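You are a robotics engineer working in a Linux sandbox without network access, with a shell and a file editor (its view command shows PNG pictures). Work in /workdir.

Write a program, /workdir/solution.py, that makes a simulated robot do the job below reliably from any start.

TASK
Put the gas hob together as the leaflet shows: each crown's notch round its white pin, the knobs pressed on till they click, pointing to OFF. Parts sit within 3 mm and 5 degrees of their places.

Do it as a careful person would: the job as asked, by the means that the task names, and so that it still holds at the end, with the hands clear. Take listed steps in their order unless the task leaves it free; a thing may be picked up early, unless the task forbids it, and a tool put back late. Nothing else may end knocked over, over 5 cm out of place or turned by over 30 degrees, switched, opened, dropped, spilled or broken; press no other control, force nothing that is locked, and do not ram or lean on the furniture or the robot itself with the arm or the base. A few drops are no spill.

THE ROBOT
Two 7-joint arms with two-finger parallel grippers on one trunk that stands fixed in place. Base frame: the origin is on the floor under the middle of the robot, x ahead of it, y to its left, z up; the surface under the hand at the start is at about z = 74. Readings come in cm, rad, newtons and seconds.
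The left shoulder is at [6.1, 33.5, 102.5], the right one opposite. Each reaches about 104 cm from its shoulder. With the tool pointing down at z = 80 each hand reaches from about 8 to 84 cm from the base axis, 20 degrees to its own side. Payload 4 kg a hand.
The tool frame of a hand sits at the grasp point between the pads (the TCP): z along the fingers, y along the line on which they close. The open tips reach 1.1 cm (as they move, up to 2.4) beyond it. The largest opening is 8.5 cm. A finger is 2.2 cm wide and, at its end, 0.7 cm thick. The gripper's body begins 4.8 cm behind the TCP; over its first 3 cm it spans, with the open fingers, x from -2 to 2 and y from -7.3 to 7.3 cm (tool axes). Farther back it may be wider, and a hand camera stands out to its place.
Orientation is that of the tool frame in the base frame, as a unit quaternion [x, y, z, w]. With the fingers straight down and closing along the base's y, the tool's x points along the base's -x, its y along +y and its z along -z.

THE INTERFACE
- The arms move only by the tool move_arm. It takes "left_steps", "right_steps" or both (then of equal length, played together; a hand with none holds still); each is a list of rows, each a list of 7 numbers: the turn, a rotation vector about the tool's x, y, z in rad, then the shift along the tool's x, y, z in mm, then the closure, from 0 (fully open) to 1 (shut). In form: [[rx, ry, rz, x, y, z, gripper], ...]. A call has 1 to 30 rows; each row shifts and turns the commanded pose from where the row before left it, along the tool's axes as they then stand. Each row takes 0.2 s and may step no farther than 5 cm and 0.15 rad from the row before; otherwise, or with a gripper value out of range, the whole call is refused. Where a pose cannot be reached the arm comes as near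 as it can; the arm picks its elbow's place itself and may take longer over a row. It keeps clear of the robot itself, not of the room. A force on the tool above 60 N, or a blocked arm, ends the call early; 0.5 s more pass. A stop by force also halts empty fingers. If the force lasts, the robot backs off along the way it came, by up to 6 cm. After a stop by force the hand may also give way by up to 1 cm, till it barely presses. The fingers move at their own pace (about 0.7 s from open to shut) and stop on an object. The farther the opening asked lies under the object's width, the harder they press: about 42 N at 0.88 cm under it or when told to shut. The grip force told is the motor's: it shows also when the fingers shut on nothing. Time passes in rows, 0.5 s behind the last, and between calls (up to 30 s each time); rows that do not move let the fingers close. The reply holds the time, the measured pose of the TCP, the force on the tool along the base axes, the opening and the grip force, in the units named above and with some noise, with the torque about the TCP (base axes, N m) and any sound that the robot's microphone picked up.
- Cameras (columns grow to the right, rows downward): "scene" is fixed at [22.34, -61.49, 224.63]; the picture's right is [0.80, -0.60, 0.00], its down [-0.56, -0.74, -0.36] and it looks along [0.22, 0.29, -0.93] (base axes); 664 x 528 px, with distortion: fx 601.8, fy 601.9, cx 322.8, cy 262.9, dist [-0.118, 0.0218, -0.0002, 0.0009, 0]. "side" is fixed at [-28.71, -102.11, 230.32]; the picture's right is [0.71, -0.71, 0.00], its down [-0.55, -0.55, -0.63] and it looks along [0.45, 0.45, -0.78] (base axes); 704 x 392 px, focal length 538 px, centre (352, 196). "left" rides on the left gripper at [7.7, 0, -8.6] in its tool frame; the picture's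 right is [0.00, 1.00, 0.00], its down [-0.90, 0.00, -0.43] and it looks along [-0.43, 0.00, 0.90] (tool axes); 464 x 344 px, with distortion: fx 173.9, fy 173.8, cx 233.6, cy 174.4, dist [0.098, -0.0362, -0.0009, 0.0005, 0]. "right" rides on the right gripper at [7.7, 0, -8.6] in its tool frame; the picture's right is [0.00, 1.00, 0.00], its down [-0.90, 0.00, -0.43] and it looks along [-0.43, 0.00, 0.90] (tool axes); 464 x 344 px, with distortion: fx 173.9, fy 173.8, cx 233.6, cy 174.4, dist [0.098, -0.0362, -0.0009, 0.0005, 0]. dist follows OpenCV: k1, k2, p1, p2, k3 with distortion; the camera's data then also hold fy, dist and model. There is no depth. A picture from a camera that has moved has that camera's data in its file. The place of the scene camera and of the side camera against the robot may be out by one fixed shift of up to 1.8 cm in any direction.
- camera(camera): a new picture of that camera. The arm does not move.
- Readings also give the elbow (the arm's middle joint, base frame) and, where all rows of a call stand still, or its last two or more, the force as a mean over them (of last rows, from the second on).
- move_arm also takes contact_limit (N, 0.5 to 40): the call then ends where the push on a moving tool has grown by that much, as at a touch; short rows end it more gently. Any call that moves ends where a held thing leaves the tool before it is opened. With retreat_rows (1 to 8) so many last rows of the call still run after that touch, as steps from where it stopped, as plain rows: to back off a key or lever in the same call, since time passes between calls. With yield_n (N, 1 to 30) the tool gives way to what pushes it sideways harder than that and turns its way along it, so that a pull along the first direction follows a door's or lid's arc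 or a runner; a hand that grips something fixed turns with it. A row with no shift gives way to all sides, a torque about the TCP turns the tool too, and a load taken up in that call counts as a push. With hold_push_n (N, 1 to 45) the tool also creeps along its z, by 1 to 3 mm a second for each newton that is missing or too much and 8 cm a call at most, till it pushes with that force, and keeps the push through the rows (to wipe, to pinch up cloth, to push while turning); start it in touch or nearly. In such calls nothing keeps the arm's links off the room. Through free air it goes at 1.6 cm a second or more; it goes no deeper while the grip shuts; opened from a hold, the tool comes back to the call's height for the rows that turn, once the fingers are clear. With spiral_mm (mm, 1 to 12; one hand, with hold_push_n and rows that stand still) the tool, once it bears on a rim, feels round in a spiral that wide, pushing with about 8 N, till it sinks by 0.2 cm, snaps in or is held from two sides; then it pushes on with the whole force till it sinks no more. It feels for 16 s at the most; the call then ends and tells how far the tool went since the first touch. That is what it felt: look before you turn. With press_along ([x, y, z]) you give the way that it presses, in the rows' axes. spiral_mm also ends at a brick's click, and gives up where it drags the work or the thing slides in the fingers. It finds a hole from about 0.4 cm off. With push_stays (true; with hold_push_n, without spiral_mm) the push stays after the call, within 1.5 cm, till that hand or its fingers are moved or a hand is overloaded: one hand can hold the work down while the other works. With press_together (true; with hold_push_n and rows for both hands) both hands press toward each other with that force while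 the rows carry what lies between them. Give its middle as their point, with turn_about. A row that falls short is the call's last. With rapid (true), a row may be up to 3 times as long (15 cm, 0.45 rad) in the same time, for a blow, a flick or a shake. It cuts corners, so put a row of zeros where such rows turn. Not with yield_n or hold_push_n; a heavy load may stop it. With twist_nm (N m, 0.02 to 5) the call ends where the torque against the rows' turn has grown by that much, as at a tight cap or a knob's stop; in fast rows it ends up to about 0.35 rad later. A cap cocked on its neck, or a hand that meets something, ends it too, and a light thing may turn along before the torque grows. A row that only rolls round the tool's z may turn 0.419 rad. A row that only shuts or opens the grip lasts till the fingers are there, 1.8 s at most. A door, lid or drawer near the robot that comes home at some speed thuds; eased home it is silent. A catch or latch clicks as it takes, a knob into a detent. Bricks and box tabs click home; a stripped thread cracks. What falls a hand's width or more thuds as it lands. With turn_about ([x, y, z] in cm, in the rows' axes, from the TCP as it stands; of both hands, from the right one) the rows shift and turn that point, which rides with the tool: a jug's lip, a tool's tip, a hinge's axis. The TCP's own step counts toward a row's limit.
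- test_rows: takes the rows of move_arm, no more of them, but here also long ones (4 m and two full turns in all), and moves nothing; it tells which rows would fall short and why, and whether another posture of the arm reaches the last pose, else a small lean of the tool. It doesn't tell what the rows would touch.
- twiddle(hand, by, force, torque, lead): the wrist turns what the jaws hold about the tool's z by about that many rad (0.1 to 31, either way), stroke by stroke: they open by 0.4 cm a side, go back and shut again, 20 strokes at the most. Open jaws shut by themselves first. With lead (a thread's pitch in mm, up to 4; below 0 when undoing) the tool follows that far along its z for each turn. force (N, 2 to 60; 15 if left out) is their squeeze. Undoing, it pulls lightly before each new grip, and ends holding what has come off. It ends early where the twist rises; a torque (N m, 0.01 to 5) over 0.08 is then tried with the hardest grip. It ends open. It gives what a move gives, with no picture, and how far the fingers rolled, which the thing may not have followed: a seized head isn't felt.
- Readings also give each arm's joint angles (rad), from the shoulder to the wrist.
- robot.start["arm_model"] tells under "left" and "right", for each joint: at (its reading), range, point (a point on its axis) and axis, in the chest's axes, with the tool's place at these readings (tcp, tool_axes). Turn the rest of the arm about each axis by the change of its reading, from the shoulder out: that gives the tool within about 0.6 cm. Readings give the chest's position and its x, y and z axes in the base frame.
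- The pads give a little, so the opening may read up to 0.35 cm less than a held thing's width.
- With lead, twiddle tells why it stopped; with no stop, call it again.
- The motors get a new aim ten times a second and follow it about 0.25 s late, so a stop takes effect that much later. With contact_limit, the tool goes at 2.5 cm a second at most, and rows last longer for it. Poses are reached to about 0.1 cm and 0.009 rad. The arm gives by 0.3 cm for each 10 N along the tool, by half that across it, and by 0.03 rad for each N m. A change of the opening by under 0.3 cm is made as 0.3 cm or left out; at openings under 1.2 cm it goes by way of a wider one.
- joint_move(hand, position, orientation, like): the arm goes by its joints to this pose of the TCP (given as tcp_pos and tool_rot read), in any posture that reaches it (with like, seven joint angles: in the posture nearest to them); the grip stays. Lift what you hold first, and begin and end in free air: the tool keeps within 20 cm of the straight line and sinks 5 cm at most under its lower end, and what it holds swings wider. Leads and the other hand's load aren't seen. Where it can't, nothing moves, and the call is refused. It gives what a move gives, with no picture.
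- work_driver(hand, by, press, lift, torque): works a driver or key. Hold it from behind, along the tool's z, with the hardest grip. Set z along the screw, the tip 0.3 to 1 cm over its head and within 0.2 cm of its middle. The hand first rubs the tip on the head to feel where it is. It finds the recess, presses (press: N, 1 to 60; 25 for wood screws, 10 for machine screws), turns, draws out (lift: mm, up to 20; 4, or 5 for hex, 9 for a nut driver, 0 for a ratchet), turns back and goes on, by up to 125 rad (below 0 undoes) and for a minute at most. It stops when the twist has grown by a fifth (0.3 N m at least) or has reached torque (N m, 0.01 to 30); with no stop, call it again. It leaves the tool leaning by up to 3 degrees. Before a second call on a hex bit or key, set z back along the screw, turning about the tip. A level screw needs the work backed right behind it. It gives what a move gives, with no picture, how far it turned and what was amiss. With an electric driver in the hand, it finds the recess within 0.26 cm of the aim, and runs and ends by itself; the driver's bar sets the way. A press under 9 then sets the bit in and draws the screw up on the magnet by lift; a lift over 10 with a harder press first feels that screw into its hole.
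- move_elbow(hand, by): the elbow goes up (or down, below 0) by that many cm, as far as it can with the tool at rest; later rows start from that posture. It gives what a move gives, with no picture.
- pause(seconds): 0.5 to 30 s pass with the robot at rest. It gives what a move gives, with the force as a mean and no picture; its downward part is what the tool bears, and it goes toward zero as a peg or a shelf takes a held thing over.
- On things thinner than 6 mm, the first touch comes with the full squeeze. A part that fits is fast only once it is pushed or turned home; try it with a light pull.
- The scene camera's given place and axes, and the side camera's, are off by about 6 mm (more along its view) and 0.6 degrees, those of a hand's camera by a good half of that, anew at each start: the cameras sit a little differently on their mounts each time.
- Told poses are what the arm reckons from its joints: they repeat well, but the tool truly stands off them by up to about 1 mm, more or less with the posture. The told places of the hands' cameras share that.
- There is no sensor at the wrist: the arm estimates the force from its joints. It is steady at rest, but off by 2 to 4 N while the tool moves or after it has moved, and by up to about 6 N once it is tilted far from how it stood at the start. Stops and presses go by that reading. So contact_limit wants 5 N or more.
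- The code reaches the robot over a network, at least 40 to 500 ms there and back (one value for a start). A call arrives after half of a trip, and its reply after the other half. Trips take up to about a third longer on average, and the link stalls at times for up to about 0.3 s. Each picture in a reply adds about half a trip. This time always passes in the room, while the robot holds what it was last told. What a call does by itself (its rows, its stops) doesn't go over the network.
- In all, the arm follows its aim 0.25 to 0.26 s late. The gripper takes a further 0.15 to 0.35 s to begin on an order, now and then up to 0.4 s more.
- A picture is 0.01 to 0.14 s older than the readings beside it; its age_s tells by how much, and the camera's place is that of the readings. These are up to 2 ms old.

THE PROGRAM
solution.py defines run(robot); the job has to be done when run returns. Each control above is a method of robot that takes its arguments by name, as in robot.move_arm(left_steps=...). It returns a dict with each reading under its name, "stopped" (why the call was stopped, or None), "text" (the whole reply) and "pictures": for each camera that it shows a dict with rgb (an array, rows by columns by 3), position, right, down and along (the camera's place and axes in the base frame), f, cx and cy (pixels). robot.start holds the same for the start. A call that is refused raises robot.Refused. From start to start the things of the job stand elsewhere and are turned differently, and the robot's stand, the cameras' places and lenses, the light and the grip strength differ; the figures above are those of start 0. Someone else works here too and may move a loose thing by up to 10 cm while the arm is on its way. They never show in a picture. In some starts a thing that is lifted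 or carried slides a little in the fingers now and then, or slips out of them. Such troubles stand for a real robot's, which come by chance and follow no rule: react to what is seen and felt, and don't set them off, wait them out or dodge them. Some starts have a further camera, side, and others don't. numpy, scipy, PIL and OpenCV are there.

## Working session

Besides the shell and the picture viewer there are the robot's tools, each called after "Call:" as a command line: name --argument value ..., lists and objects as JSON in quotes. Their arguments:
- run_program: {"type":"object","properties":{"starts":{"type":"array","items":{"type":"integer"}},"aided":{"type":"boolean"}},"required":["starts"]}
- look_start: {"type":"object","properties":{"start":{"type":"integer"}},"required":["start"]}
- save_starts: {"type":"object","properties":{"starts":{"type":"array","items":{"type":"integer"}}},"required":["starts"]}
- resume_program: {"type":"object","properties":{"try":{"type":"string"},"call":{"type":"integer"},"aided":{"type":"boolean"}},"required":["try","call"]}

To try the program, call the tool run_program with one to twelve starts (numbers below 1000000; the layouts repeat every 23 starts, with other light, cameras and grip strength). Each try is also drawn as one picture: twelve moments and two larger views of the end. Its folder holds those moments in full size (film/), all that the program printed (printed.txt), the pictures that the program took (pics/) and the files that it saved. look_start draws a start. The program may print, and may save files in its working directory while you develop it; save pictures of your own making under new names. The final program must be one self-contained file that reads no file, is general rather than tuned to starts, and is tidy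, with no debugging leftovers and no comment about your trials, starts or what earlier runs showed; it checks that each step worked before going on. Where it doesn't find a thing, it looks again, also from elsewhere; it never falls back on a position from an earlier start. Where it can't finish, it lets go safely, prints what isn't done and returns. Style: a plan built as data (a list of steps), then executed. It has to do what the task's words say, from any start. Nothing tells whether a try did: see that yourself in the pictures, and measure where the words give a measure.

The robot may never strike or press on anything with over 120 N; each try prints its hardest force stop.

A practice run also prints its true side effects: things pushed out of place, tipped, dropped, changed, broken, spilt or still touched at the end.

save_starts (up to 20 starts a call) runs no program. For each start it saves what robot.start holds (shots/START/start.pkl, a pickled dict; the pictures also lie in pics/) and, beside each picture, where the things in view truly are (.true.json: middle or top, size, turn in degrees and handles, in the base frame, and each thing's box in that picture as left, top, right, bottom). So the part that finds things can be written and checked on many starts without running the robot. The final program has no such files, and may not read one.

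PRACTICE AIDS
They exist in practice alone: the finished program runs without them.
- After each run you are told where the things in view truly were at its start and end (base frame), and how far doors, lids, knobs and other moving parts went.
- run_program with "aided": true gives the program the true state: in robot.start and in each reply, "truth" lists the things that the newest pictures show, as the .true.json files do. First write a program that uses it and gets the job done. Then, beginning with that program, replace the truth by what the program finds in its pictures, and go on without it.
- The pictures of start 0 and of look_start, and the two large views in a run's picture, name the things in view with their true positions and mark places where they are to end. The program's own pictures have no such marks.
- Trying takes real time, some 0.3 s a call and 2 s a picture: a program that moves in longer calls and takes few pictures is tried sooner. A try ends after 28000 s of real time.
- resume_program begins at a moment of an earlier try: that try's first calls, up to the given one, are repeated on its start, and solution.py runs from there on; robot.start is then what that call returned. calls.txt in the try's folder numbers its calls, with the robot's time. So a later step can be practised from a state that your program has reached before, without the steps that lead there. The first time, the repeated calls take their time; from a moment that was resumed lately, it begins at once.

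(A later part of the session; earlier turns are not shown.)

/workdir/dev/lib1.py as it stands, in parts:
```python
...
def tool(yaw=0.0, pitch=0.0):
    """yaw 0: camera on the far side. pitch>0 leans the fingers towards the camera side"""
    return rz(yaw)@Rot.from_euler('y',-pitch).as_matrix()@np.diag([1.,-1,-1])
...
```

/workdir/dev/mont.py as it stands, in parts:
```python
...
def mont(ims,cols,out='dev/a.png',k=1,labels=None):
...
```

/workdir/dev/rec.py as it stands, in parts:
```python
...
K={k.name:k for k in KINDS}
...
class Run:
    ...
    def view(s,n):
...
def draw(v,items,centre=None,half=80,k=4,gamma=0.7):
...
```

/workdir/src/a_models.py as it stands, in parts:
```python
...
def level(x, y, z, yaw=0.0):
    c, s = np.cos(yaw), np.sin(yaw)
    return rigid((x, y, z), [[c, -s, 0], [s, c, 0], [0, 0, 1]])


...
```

```bash
cd /workdir; cat dev/harness.py; cat dev/rec.py; cat dev/mont.py; ls runs; ls runs/* | head -50
```

```text
# ------------------------------------------------------------------ development harness
import pickle as _pickle, time as _time, traceback as _tb, os as _os
np.set_printoptions(precision=3, suppress=True, linewidth=220)
_REPLAY = None   # (path, number of calls)
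_NOTES = []
_LOG = open("trace.txt", "w")
def _p(*a):
    print(*a, file=_LOG, flush=True)
class _Rec:
    def __init__(s, robot):
        s.r = robot; s.Refused = robot.Refused; s.calls = []; s.old = []; s.start = robot.start; s.truth = None; s.t = 0
        if _REPLAY:
            s.start, s.old = _pickle.load(open(_REPLAY[0], "rb")); s.old = s.old[:_REPLAY[1]]
    def __getattr__(s, name):
        def f(**kw):
            n = len(s.calls)
            if n < len(s.old):
                assert s.old[n][0] == name, (n, name, s.old[n][0])
                r = s.old[n][2]
            else:
                r = getattr(s.r, name)(**kw)
            s.calls.append((name, kw, r))
            s.t = r.get("t", s.t)
            if r.get("truth"): s.truth = r["truth"]
            if name == "camera": _p(f"  #{n+1} camera", kw["camera"], "pic", sum(c[0] == "camera" for c in s.calls))
            else:
                h = "left" if "left_steps" in kw or kw.get("hand") == "left" else "right"
                extra = [l for l in r["text"].split("\n") if not l.startswith(("t:", "left_", "right_", "chest", "truth")) and "joints allow" not in l]
                _p(f"  #{n+1} {name} {h} n={len(kw.get(h+'_steps', []))}", {k: v for k, v in kw.items() if not k.endswith("steps") and k != "press_along"} or "", "t", r.get("t"), r.get(h+"_tcp_pos"), "F", r.get(h+"_wrist_force"), "op", r.get(h+"_opening"), r.get(h+"_grip_force"), "q", np.round(r.get(h+"_joint angles", 0), 2).tolist(), " | ".join(extra).replace("the force on the tool changed by as much as was asked; the commanded pose now lies on the row's line, as far along as the tool got", "TOUCH")[:300])
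            return r
        return f
_NM = {"knob bezel": "bezel", "hob knob": "knob"}
def _vs(rec, kind, pose):
    c = [x for x in rec.truth or [] if _NM.get(x["name"], x["name"].replace(" burner", "")) == kind.name]
    if not c: return "(no truth)"
    mid = (pose @ level(0, 0, kind.height / 2))[:3, 3]
    x = min(c, key=lambda x: norm(x["centre"] - mid))
    off = {"crown": -90, "knob": 90}.get(kind.family, 0)
    dy = np.degrees(wrap(yaw_of(pose) - np.radians(x["yaw"] + off), kind.period)).round(1) if kind.period else ""
    return f"truth {x['centre']} yaw {x['yaw']} tilt {x['tilt']} ERR {(mid - x['centre']).round(2)} dyaw {dy}"
def _fmt(x):
    if isinstance(x, Part): return f"<{x.kind.name} {x.pose[:3,3].round(2)} yaw {np.degrees(yaw_of(x.pose)):.1f} tilt {np.degrees(tilt_of(x.pose)):.1f} s {x.share:.2f}>"
    if isinstance(x, Transfer): return f"<{x.arm.side} cost {x.cost:.2f} final {x.final} w {x.hold.width} lean {np.degrees(np.arcsin(x.pick[2,0])):.0f} pick {x.pick[:3,3].round(1)} yaw {np.degrees(yaw_of(x.pick)):.0f} put {x.put[:3,3].round(1)} yaw {np.degrees(yaw_of(x.put)):.0f}>"
    if isinstance(x, Arm): return x.side
    if isinstance(x, Kind): return x.name
    if isinstance(x, View): return "view"
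    if isinstance(x, (list, tuple)): return "[" + ", ".join(map(_fmt, x)) + "]"
    if isinstance(x, np.ndarray) and x.shape == (4, 4): return f"({x[:3,3].round(2)} yaw {np.degrees(yaw_of(x)):.2f})"
    return str(x)
def _trace(name):
    old = getattr(Job, name)
    def f(self, *a, **k):
        _p(f"> {name}", *map(_fmt, a)); t = _time.process_time()
        if name == "regard": _NOTES.append(("regard", len(self.robot.calls) + 1, a[0].held.kind.name, a[0].held.pose.copy(), a[0].hold.width))
        try: r = old(self, *a, **k)
        except Trouble as e:
            _p(f"! {name}: {e}"); raise
        more = ""
        if isinstance(r, Part): more = _vs(self.robot, r.kind, r.pose)
        if name == "calibrate": more = a[0].camera_error; _NOTES.append(("calibrate", a[0].side, a[0].camera_frame, a[0].camera_error))
        if name == "regard" and a[0].held:
            w = a[0].pose @ a[0].held.pose
            more = f"held {_fmt(Part(a[0].held.kind, w, a[0].held.share))} in hand {a[0].held.pose[:3,3]} " + _vs(self.robot, a[0].held.kind, w)
        _p(f"< {name}", _fmt(r) if r is not None else "", more, f"cpu {_time.process_time()-t:.1f}")
        if name == "do": _p(f"done {a[0]} t={self.robot.t} calls={len(self.robot.calls)}")
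        return r
    setattr(Job, name, f)
for _n in "set_up calibrate take_in locate search choose pick regard put inspect do seat_part let_go recover examine set_down put_aside".split():
    if hasattr(Job, _n): _trace(_n)
_run = run
def run(robot):
    rec = _Rec(robot)
    try: _run(rec)
    except BaseException:
        _tb.print_exc(); _tb.print_exc(file=_LOG)
    finally:
        _pickle.dump((rec.start, rec.calls), open("rec.pkl", "wb")); _pickle.dump(_NOTES, open("notes.pkl", "wb")); _LOG.flush()
from sol import *
import pickle,re,glob
np.set_printoptions(precision=3,suppress=True,linewidth=200)
NM={'knob bezel':'bezel','hob knob':'knob'}
K={k.name:k for k in KINDS}
def tp(r,h): return rigid(r[h+'_tcp_pos'],Rotation.from_quat(r[h+'_tool_rot']).as_matrix())
class Run:
    def __init__(s,n,st="*"):
        s.dir=glob.glob(f"/workdir/runs/{int(n):03d}_start{st}")[0]
        s.start,s.calls=pickle.load(open(s.dir+'/rec.pkl','rb'))
        s.mount={h:CAMERA_MOUNT for h in('left','right')};s.notes=pickle.load(open(s.dir+'/notes.pkl','rb'))
        s.trace=open(s.dir+'/trace.txt').read()
        s.err={n[1]:n[2:] for n in s.notes if n[0]=='calibrate'}
    def view(s,n):
        name,kw,r=s.calls[n-1];h=kw['camera'];v=View(r['pictures'][h],*s.err.get(h,()));v.raw=r['pictures'][h]['rgb'];v.side=h
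        if h in s.mount:
            v.tool=v.told@inv(s.mount[h])
            v.opening=next(c[2][h+'_opening'] for c in s.calls[n-1::-1] if h+'_opening' in c[2])
            v.hide(placed(finger_solid(np.clip(v.opening,0,8.5))+PALM_SOLID,v.tool))
        v.truth=[];v.hob=None
        for x in r.get('truth') or []:
            if x['name']=='gas hob': v.hob=level(*x['centre'][:2],78);continue
            if x['name']=='leaflet': v.leaflet=x;continue
            k=K[NM.get(x['name'],x['name'].replace(' burner',''))]
            p=Part(k,level(*x['centre'],np.radians(x['yaw']+{'crown':-90,'knob':90}.get(k.family,0)))@level(0,0,-k.height/2));p.tilt=x['tilt'];v.truth.append(p)
        return v
def draw(v,items,centre=None,half=80,k=4,gamma=0.7):
    im=(255*(v.raw/255.)**gamma).astype(np.uint8)[...,::-1]
    c=np.array([232,172]) if centre is None else v.project(np.array([centre]))[0].round().astype(int)
    M=np.array([[k,0,k*(half-c[0])],[0,k,k*(half-c[1])]],float)
    out=cv2.warpAffine(im,M,(2*half*k,2*half*k),flags=cv2.INTER_CUBIC)
    for model,pose,col in items:
        for tone,solid in model:
            _,px,_=outline(v,solid,inv(v.pose)@pose)
            for p in px: cv2.circle(out,tuple((p*k+M[:,2]).round().astype(int)),1,col,-1)
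    return out
import sys, cv2, numpy as np, os
def mont(ims,cols,out='dev/a.png',k=1,labels=None):
    ims=[cv2.resize(i,None,fx=k,fy=k,interpolation=cv2.INTER_CUBIC) if k!=1 else i.copy() for i in ims]
    H=max(i.shape[0] for i in ims);W=max(i.shape[1] for i in ims)
    rows=-(-len(ims)//cols)
    M=np.zeros((H*rows,W*cols,3),np.uint8)
    for n,i in enumerate(ims):
        if i.ndim==2: i=cv2.cvtColor(i,cv2.COLOR_GRAY2BGR)
        if labels: cv2.putText(i,str(labels[n]),(3,14),0,.5,(0,0,255),1)
        M[n//cols*H:n//cols*H+i.shape[0],n%cols*W:n%cols*W+i.shape[1]]=i
    cv2.imwrite(out,M)
if __name__=='__main__':
    k=float(sys.argv[1]);cols=int(sys.argv[2])
    mont([cv2.imread(f) for f in sys.argv[3:]],cols,k=k,labels=[os.path.basename(f) for f in sys.argv[3:]])
003_start3
004_start0
005_start0
006_start0
007_start0
008_start0
008_start10
009_start0
009_start1
009_start2
009_start3
runs/003_start3:
pics

runs/004_start0:
calls.txt
film
film.png
log.pkl
pics
printed.txt
solution.py

runs/005_start0:
calls.txt
film
film.png
log.pkl
pics
printed.txt
solution.py

runs/006_start0:
calls.txt
film
film.png
log.pkl
pics
printed.txt
solution.py

runs/007_start0:
calls.txt
film
film.png
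pics
printed.txt
rec.pkl
solution.py
trace.txt

runs/008_start0:
calls.txt
film
film.png
pics
printed.txt
rec.pkl
solution.py
trace.txt
```

View /workdir/runs/009_start3/film.png

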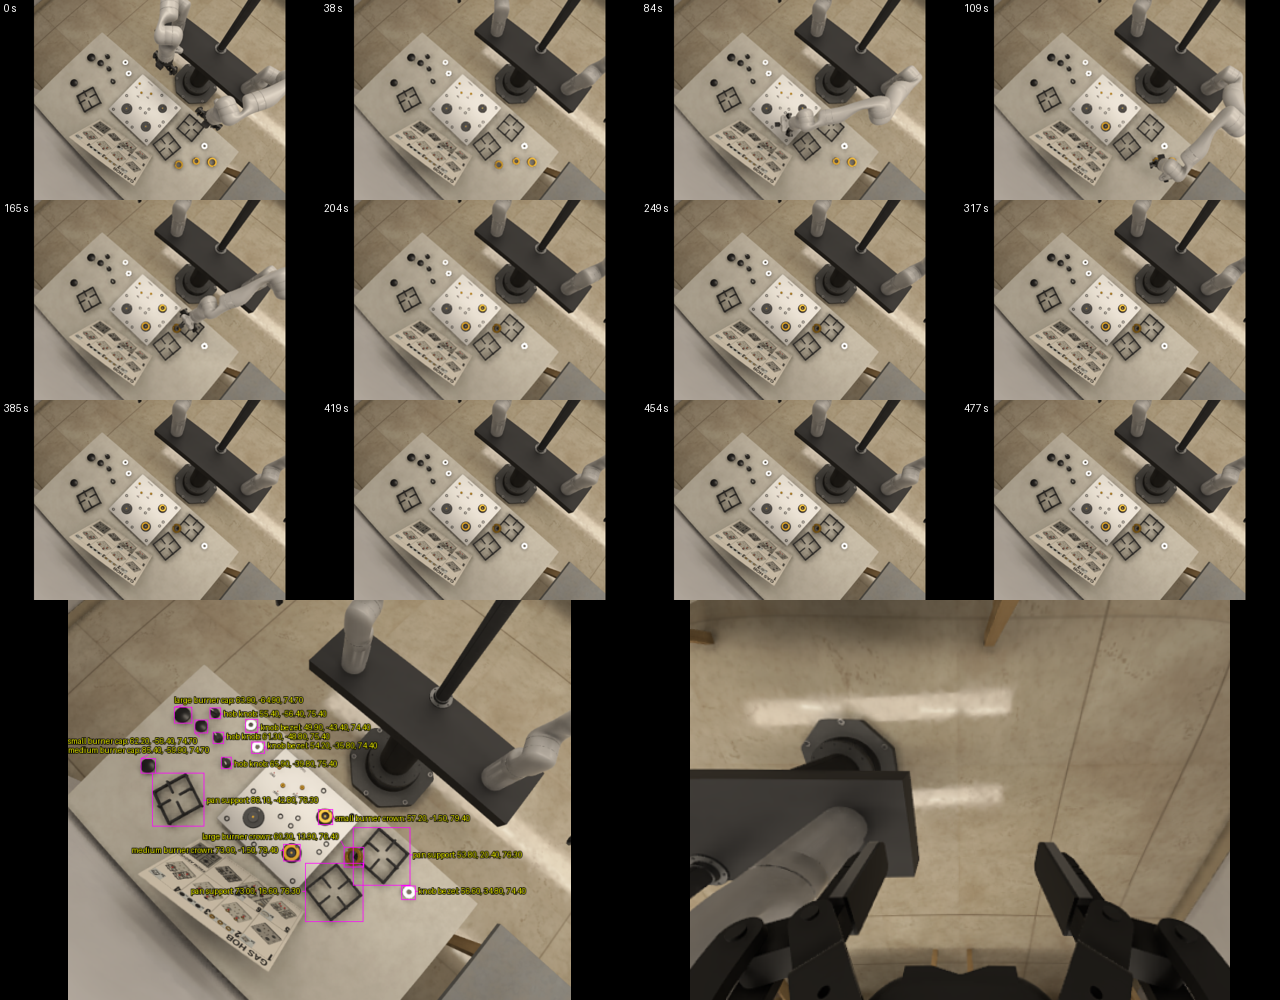

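```bash
cd /workdir; cat runs/009_start3/printed.txt; grep -v '^  #' runs/009_start3/trace.txt | cut -c1-260 | head -90; ls shots/0 shots/0/pics; cat shots/0/pics/*scene.true.json | head -60
```

```text
large crown on the large burner: no large crown is to be found
large crown on the large burner: no large crown is to be found
large crown on the large burner: no large crown is to be found
large crown on the large burner: no large crown is to be found
large crown on the large burner: no large crown is to be found
large crown on the large burner: no large crown is to be found
large crown on the large burner: no large crown is to be found
Stopped: the large crown on the large burner could not be done.
> set_up
> calibrate left
< calibrate ([65.06 -9.96 77.88] yaw -0.01) [ 0.298 -0.175  0.552  0.003  0.008 -0.006] cpu 0.6
> calibrate right
< calibrate ([65.05 -9.98 78.01] yaw -0.00) [ 0.09  -0.087  0.289  0.005  0.    -0.002] cpu 0.5
> take_in view [65.054 -9.97 ] 70
< take_in [<pan support [53.93 20.38 73.95] yaw 0.2 tilt 0.0 s 1.00>, <pan support [73.04 16.69 73.95] yaw 80.9 tilt 0.0 s 1.00>, <large cap [ 63.95 -64.91  73.95] yaw 0.4 tilt 0.0 s 1.00>, <medium cap [ 85.44 -59.93  73.95] yaw 1.3 tilt 0.0 s 1.00>, <small ca
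< set_up   cpu 3.6
> do medium crown on the medium burner
> locate medium crown
> take_in view [76.619 30.214] 16
< take_in [<medium crown [76.55 30.08 73.95] yaw -61.0 tilt 0.0 s 0.61>]  cpu 0.2
< locate <medium crown [76.55 30.08 73.95] yaw -61.0 tilt 0.0 s 0.61> truth [76.5, 30.1, 74.8] yaw 29.0 tilt 0 ERR [ 0.05 -0.02 -0.05] dyaw -0.0 cpu 0.3
> choose <medium crown [76.55 30.08 73.95] yaw -61.0 tilt 0.0 s 0.61> medium crown on the medium burner
< choose <left cost 1.61 final True w 5.3 lean 20 pick [76.5 29.8 76.5] yaw 74 put [72.8 -1.3 81.1] yaw -45>  cpu 0.1
> pick <medium crown [76.55 30.08 73.95] yaw -61.0 tilt 0.0 s 0.61> <left cost 1.61 final True w 5.3 lean 20 pick [76.5 29.8 76.5] yaw 74 put [72.8 -1.3 81.1] yaw -45>
< pick   cpu 0.1
> seat_part left ([73.05 -1.47 78.55] yaw 179.99) medium crown on the medium burner
> regard left
< regard ([65.02 -9.97 77.86] yaw -0.00) held <medium crown [72.81 -1.32 80.45] yaw 179.9 tilt 3.6 s 0.70> in hand [-0.912 -0.004  2.671] truth [72.9, -1.5, 81.7] yaw -90.0 tilt 1 ERR [-0.06  0.15 -0.45] dyaw -0.1 cpu 0.1
> regard left
< regard ([65.02 -9.97 77.87] yaw -0.01) held <medium crown [73.09 -1.46 80.64] yaw -179.7 tilt 0.5 s 0.78> in hand [-0.92  -0.009  2.676] truth [73.1, -1.6, 81.9] yaw -90.0 tilt 4 ERR [-0.01  0.13 -0.47] dyaw 0.3 cpu 0.1
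> let_go left
< let_go <medium crown [72.92 -1.44 78.33] yaw 179.9 tilt 0.1 s 1.00> truth [73.0, -1.5, 79.4] yaw -90.0 tilt 0 ERR [-0.07  0.06 -0.27] dyaw -0.1 cpu 0.0
< seat_part <medium crown [72.92 -1.44 78.33] yaw 179.9 tilt 0.1 s 1.00> truth [73.0, -1.5, 79.4] yaw -90.0 tilt 0 ERR [-0.07  0.06 -0.27] dyaw -0.1 cpu 0.2
> inspect medium crown on the medium burner left
< inspect <medium crown [73.04 -1.51 78.62] yaw 179.7 tilt 1.1 s 0.73> truth [73.0, -1.5, 79.4] yaw -90.0 tilt 0 ERR [0.03 0.01 0.02] dyaw -0.3 cpu 0.1
< do   cpu 0.7
done medium crown on the medium burner t=99.0 calls=39
> do small crown on the small burner
> locate small crown
> take_in view [67.473 37.082] 16
< take_in [<bezel [56.68 34.86 73.95] yaw -0.1 tilt 0.0 s 0.92>, <large crown [61.23 45.02 73.95] yaw 60.9 tilt 0.0 s 0.77>, <small crown [67.46 36.9  73.95] yaw -97.5 tilt 0.0 s 0.68>]  cpu 0.2
< locate <small crown [67.46 36.9  73.95] yaw -97.5 tilt 0.0 s 0.68> truth [67.5, 36.9, 74.8] yaw -7.0 tilt 0 ERR [-0.04  0.   -0.05] dyaw -0.5 cpu 0.3
> choose <small crown [67.46 36.9  73.95] yaw -97.5 tilt 0.0 s 0.68> small crown on the small burner
< choose <left cost 0.17 final True w 4.6 lean -0 pick [67.5 36.9 76.4] yaw 53 put [57.3 -1.5 81. ] yaw -30>  cpu 0.1
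> pick <small crown [67.46 36.9  73.95] yaw -97.5 tilt 0.0 s 0.68> <left cost 0.17 final True w 4.6 lean -0 pick [67.5 36.9 76.4] yaw 53 put [57.3 -1.5 81. ] yaw -30>
< pick   cpu 0.1
> seat_part left ([57.25 -1.47 78.55] yaw 179.99) small crown on the small burner
> regard left
< regard ([65.03 -9.95 77.88] yaw -0.02) held <small crown [57.46 -1.6  80.64] yaw -179.6 tilt 0.6 s 0.74> in hand [-0.029  0.022  2.404] truth [57.4, -1.6, 81.6] yaw -89.0 tilt 0 ERR [ 0.06  0.   -0.16] dyaw -0.6 cpu 0.1
> let_go left
< let_go <small crown [57.16 -1.46 78.47] yaw 180.0 tilt 0.3 s 1.00> truth [57.2, -1.5, 79.4] yaw -90.0 tilt 0 ERR [-0.04  0.04 -0.13] dyaw -0.0 cpu 0.0
< seat_part <small crown [57.16 -1.46 78.47] yaw 180.0 tilt 0.3 s 1.00> truth [57.2, -1.5, 79.4] yaw -90.0 tilt 0 ERR [-0.04  0.04 -0.13] dyaw -0.0 cpu 0.1
> inspect small crown on the small burner left
< inspect <small crown [57.21 -1.46 78.56] yaw -179.4 tilt 0.6 s 0.81> truth [57.2, -1.5, 79.4] yaw -90.0 tilt 0 ERR [ 0.01  0.05 -0.04] dyaw 0.6 cpu 0.1
< do   cpu 0.7
done small crown on the small burner t=129.7 calls=53
> do large crown on the large burner
> locate large crown
> take_in view [61.229 45.024] 16
< take_in [<bezel [56.62 34.85 73.95] yaw -1.8 tilt 0.0 s 1.00>, <large crown [61.17 45.06 73.95] yaw 59.8 tilt 0.0 s 0.61>]  cpu 0.1
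< locate <large crown [61.17 45.06 73.95] yaw 59.8 tilt 0.0 s 0.61> truth [61.2, 45.1, 74.8] yaw 150.0 tilt 0 ERR [-0.03 -0.04 -0.05] dyaw -0.2 cpu 0.2
> choose <large crown [61.17 45.06 73.95] yaw 59.8 tilt 0.0 s 0.61> large crown on the large burner
< choose <left cost 0.23 final False w 6.0 lean -0 pick [61.2 45.1 76.1] yaw 90 put [60.1 14.  78.5] yaw -60>  cpu 1.7
> pick <large crown [61.17 45.06 73.95] yaw 59.8 tilt 0.0 s 0.61> <left cost 0.23 final False w 6.0 lean -0 pick [61.2 45.1 76.1] yaw 90 put [60.1 14.  78.5] yaw -60>
< pick   cpu 0.1
> set_down left ([60.06 14.03 76.35] yaw -90.00)
> let_go left
< let_go <large crown [60.05 14.06 76.35] yaw -90.4 tilt 0.1 s 1.00> truth [60.3, 13.9, 76.4] yaw 5.0 tilt 35 ERR [-0.25  0.16  0.75] dyaw -5.4 cpu 0.0
< set_down <large crown [60.05 14.06 76.35] yaw -90.4 tilt 0.1 s 1.00> truth [60.3, 13.9, 76.4] yaw 5.0 tilt 35 ERR [-0.25  0.16  0.75] dyaw -5.4 cpu 0.1
> locate large crown
> take_in view [60.048 14.059] 16
< take_in [<pan support [72.95 16.65 73.95] yaw 80.9 tilt 0.0 s 0.79>, <pan support [53.89 20.36 73.95] yaw 0.1 tilt 0.0 s 0.65>]  cpu 0.4
> search large crown
> take_in view [65.054 -9.97 ] 70
< take_in [<pan support [73.04 16.69 73.95] yaw 80.9 tilt 0.0 s 1.00>, <large cap [ 63.95 -64.91  73.95] yaw 0.9 tilt 0.0 s 1.00>, <medium cap [ 85.44 -59.93  73.95] yaw 1.0 tilt 0.0 s 1.00>, <small cap [ 62.28 -56.49  73.95] yaw -0.6 tilt 0.0 s 1.00>, <knob [
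< search   cpu 1.2
> take_in view [60.185 13.999] 16
< take_in [<pan support [72.96 16.64 73.95] yaw 80.8 tilt 0.0 s 0.73>, <pan support [53.9  20.36 73.95] yaw 0.1 tilt 0.0 s 0.65>]  cpu 0.4
> search large crown
> take_in view [65.054 -9.97 ] 70
< take_in [<pan support [ 86.19 -42.79  73.95] yaw 72.4 tilt 0.0 s 1.00>, <pan support [73.04 16.69 73.95] yaw 80.9 tilt 0.0 s 1.00>, <large cap [ 63.95 -64.91  73.95] yaw 0.8 tilt 0.0 s 1.00>, <medium cap [ 85.44 -59.93  73.95] yaw -0.3 tilt 0.0 s 1.00>, <sma
< search   cpu 1.1
> take_in view [60.189 13.993] 16
< take_in [<pan support [53.87 20.36 73.95] yaw 0.1 tilt 0.0 s 0.64>, <pan support [72.92 16.62 73.95] yaw 80.8 tilt 0.0 s 0.63>]  cpu 0.4
> search large crown
> take_in view [65.054 -9.97 ] 70
< take_in [<pan support [73.04 16.69 73.95] yaw 80.9 tilt 0.0 s 1.00>, <large cap [ 63.95 -64.91  73.95] yaw 0.8 tilt 0.0 s 1.00>, <medium cap [ 85.44 -59.93  73.95] yaw -0.4 tilt 0.0 s 1.00>, <small cap [ 62.29 -56.49  73.95] yaw -0.7 tilt 0.0 s 1.00>, <knob 
< search   cpu 1.1
> take_in view [60.192 13.994] 16
< take_in [<pan support [72.93 16.64 73.95] yaw 80.9 tilt 0.0 s 0.65>, <pan support [53.88 20.37 73.95] yaw 0.1 tilt 0.0 s 0.65>]  cpu 0.4
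> search large crown
> take_in view [65.054 -9.97 ] 70
< take_in [<pan support [73.04 16.69 73.95] yaw 80.9 tilt 0.0 s 1.00>, <large cap [ 63.95 -64.91  73.95] yaw 0.3 tilt 0.0 s 1.00>, <medium cap [ 85.44 -59.93  73.95] yaw -0.1 tilt 0.0 s 1.00>, <small cap [ 62.29 -56.49  73.95] yaw -0.6 tilt 0.0 s 1.00>, <knob 
< search   cpu 1.1
! locate: no large crown is to be found
> recover left False
< recover   cpu 0.0
> recover right False
shots/0:
pics
start.pkl

shots/0/pics:
000_left.json
000_left.png
000_left.true.json
000_right.json
000_right.png
000_right.true.json
000_scene.json
000_scene.png
000_scene.true.json
000_side.json
000_side.png
000_side.true.json
{"time_s": 0.0, "things": [{"name": "small burner crown", "centre": [49.3, 34.1, 74.8], "size": [4.6, 4.6, 1.6], "yaw": 110.0, "tilt": 0, "foot_top_z": [74.0, 75.6], "box": [189, 147, 203, 161]}, {"name": "small burner cap", "centre": [55.5, -72.1, 74.7], "size": [4.6, 4.6, 1.4], "yaw": -122.0, "tilt": 0, "foot_top_z": [74.0, 75.4], "box": [443, 433, 463, 453]}, {"name": "pan support", "centre": [62.6, 10.8, 76.3], "size": [13.3, 13.3, 4.6], "yaw": -78.0, "tilt": 0, "foot_top_z": [74.0, 78.6], "box": [247, 154, 313, 214]}, {"name": "medium burner crown", "centre": [59.0, 27.3, 74.8], "size": [5.3, 5.3, 1.6], "yaw": -58.0, "tilt": 0, "foot_top_z": [74.0, 75.6], "box": [228, 142, 247, 160]}, {"name": "medium burner cap", "centre": [67.5, -68.8, 74.7], "size": [5.3, 5.3, 1.4], "yaw": 140.0, "tilt": 0, "foot_top_z": [74.0, 75.4], "box": [470, 391, 492, 413]}, {"name": "pan support", "centre": [79.3, 11.3, 76.3], "size": [13.3, 13.3, 4.6], "yaw": 0.0, "tilt": 0, "foot_top_z": [74.0, 78.6], "box": [295, 124, 358, 182]}, {"name": "large burner crown", "centre": [68.2, 24.3, 74.8], "size": [6.0, 6.0, 1.6], "yaw": 153.0, "tilt":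 0, "foot_top_z": [74.0, 75.6], "box": [259, 132, 280, 152]}, {"name": "large burner cap", "centre": [69.2, -45.5, 74.7], "size": [6.0, 6.0, 1.4], "yaw": 32.0, "tilt": 0, "foot_top_z": [74.0, 75.4], "box": [414, 314, 438, 338]}, {"name": "pan support", "centre": [86.6, -54.4, 76.3], "size": [13.3, 13.3, 4.6], "yaw": 124.0, "tilt": 0, "foot_top_z": [74.0, 78.6], "box": [467, 282, 529, 345]}, {"name": "knob bezel", "centre": [55.2, -43.0, 74.4], "size": [4.2, 4.0, 0.9], "yaw": -25.0, "tilt": 0, "foot_top_z": [74.0, 74.9], "box": [369, 342, 386, 359]}, {"name": "knob bezel", "centre": [87.2, -32.6, 74.4], "size": [4.2, 4.0, 0.9], "yaw": -95.0, "tilt": 0, "foot_top_z": [74.0, 74.9], "box": [438, 244, 454, 259]}, {"name": "knob bezel", "centre": [47.8, 13.1, 74.4], "size": [4.2, 4.0, 0.9], "yaw": -86.0, "tilt": 0, "foot_top_z": [74.0, 74.9], "box": [224, 200, 240, 215]}, {"name": "hob knob", "centre": [50.0, -59.8, 75.4], "size": [3.4, 3.4, 2.9], "yaw": -85.0, "tilt": 0, "foot_top_z": [74.0, 76.9], "box": [396, 409, 410, 424]}, {"name": "hob knob", "centre": [63.8, -57.4, 75.4], "size": [3.4, 3.4, 2.9], "yaw": -35.0, "tilt": 0, "foot_top_z": [74.0, 76.9], "box": [432, 367, 447, 382]}, {"name": "hob knob", "centre": [61.1, -50.2, 75.4], "size": [3.4, 3.4, 2.9], "yaw": 156.0, "tilt": 0, "foot_top_z": [74.0, 76.9], "box": [406, 351, 420, 367]}, {"name": "gas hob", "centre": [65.0, -20.0, 77.0], "size": [35.0, 33.0, 6.1], "yaw": -90.0, "tilt": 0, "foot_top_z": [74.0, 80.1], "box": [266, 178, 444, 346]}]}
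```

```bash
cd /workdir; cat > dev/held.py <<'EOF'
from rec import *
from mont import mont
import sys
fam=sys.argv[1]
ims=[];labs=[]
for a in sys.argv[2:]:
    n,st=a.split(':')
    R=Run(n,st)
    for note in R.notes:
        if note[0]=='regard' and K[note[2]].family==fam:
            v=R.view(note[1]);k=K[note[2]];w=v.tool@note[3]
            ims.append(draw(v,[],(w@level(0,0,k.height/2))[:3,3],half=65 if fam!='support' else 150,k=3 if fam!='support' else 1,gamma=0.7));labs.append(f"{a} #{note[1]}")
mont(ims[:12],4,labels=labs)
EOF
python3 dev/held.py crown 9:0 9:1 9:2 9:3
```

```text
(no output)
```

View /workdir/dev/a.png

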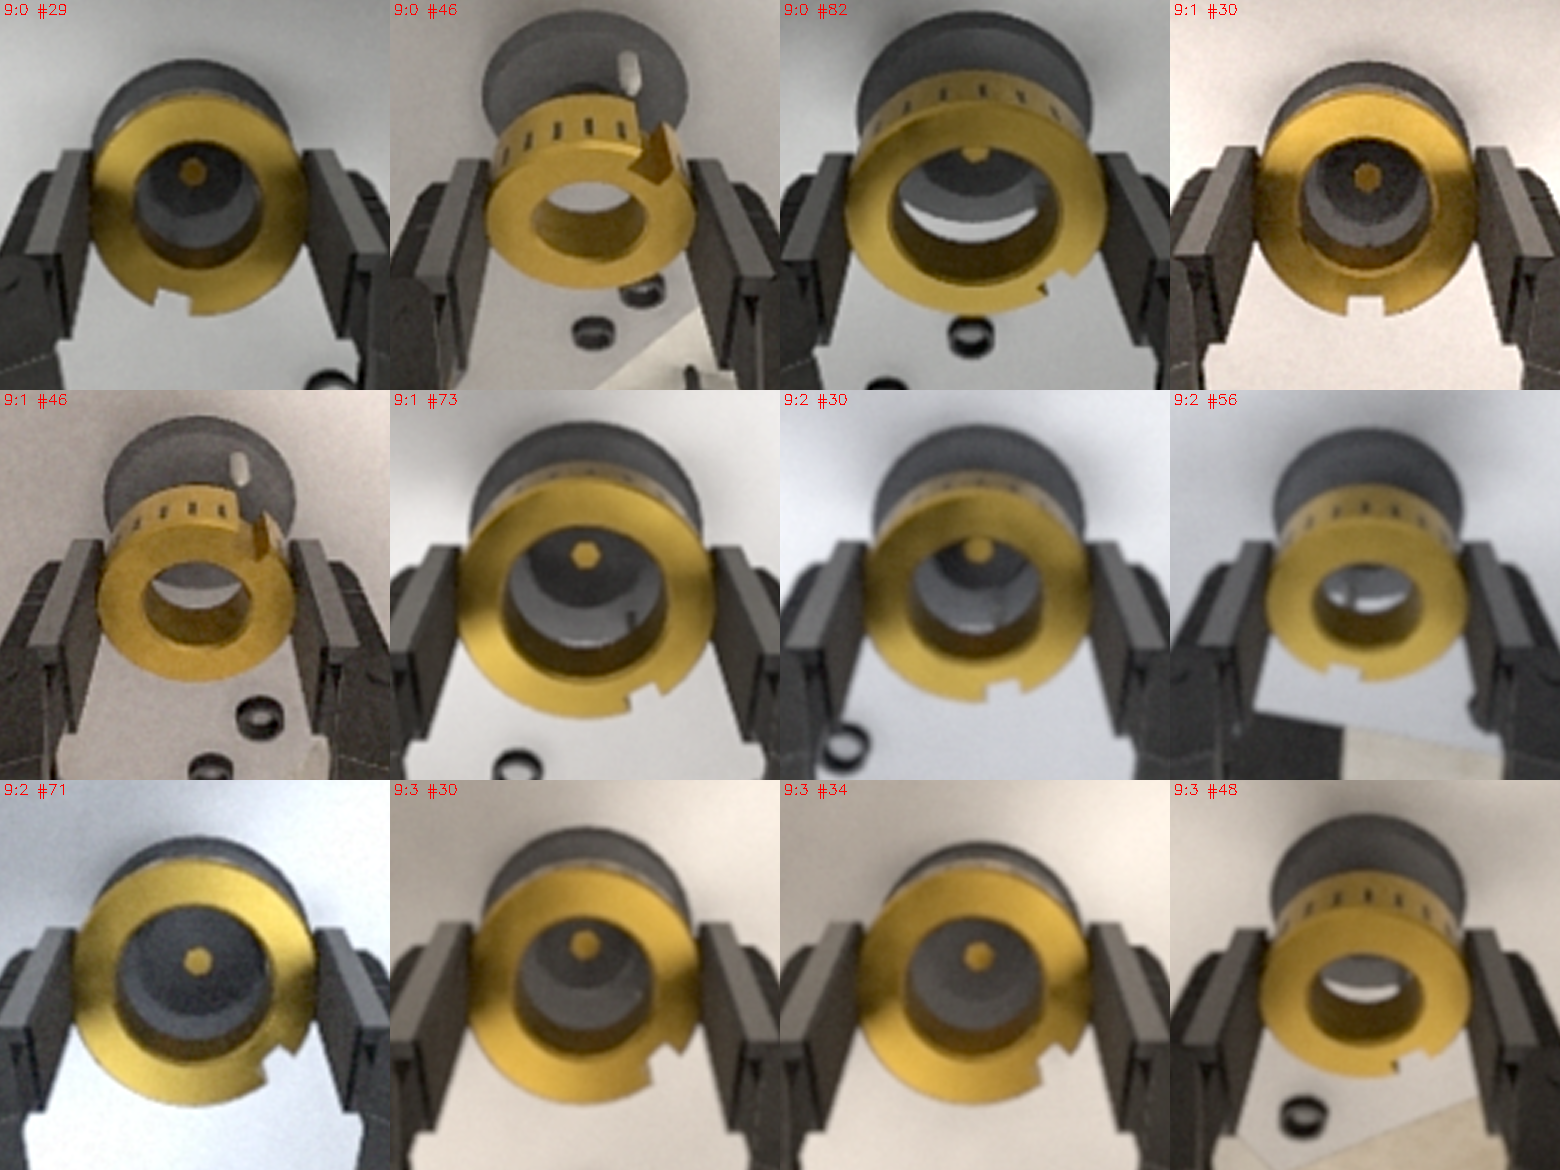

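```bash
cd /workdir; python3 dev/held.py cap 9:0 9:1 9:2; cp dev/a.png dev/b.png;  python3 dev/held.py knob 9:0 9:1 9:2
```

```text
(no output)
```

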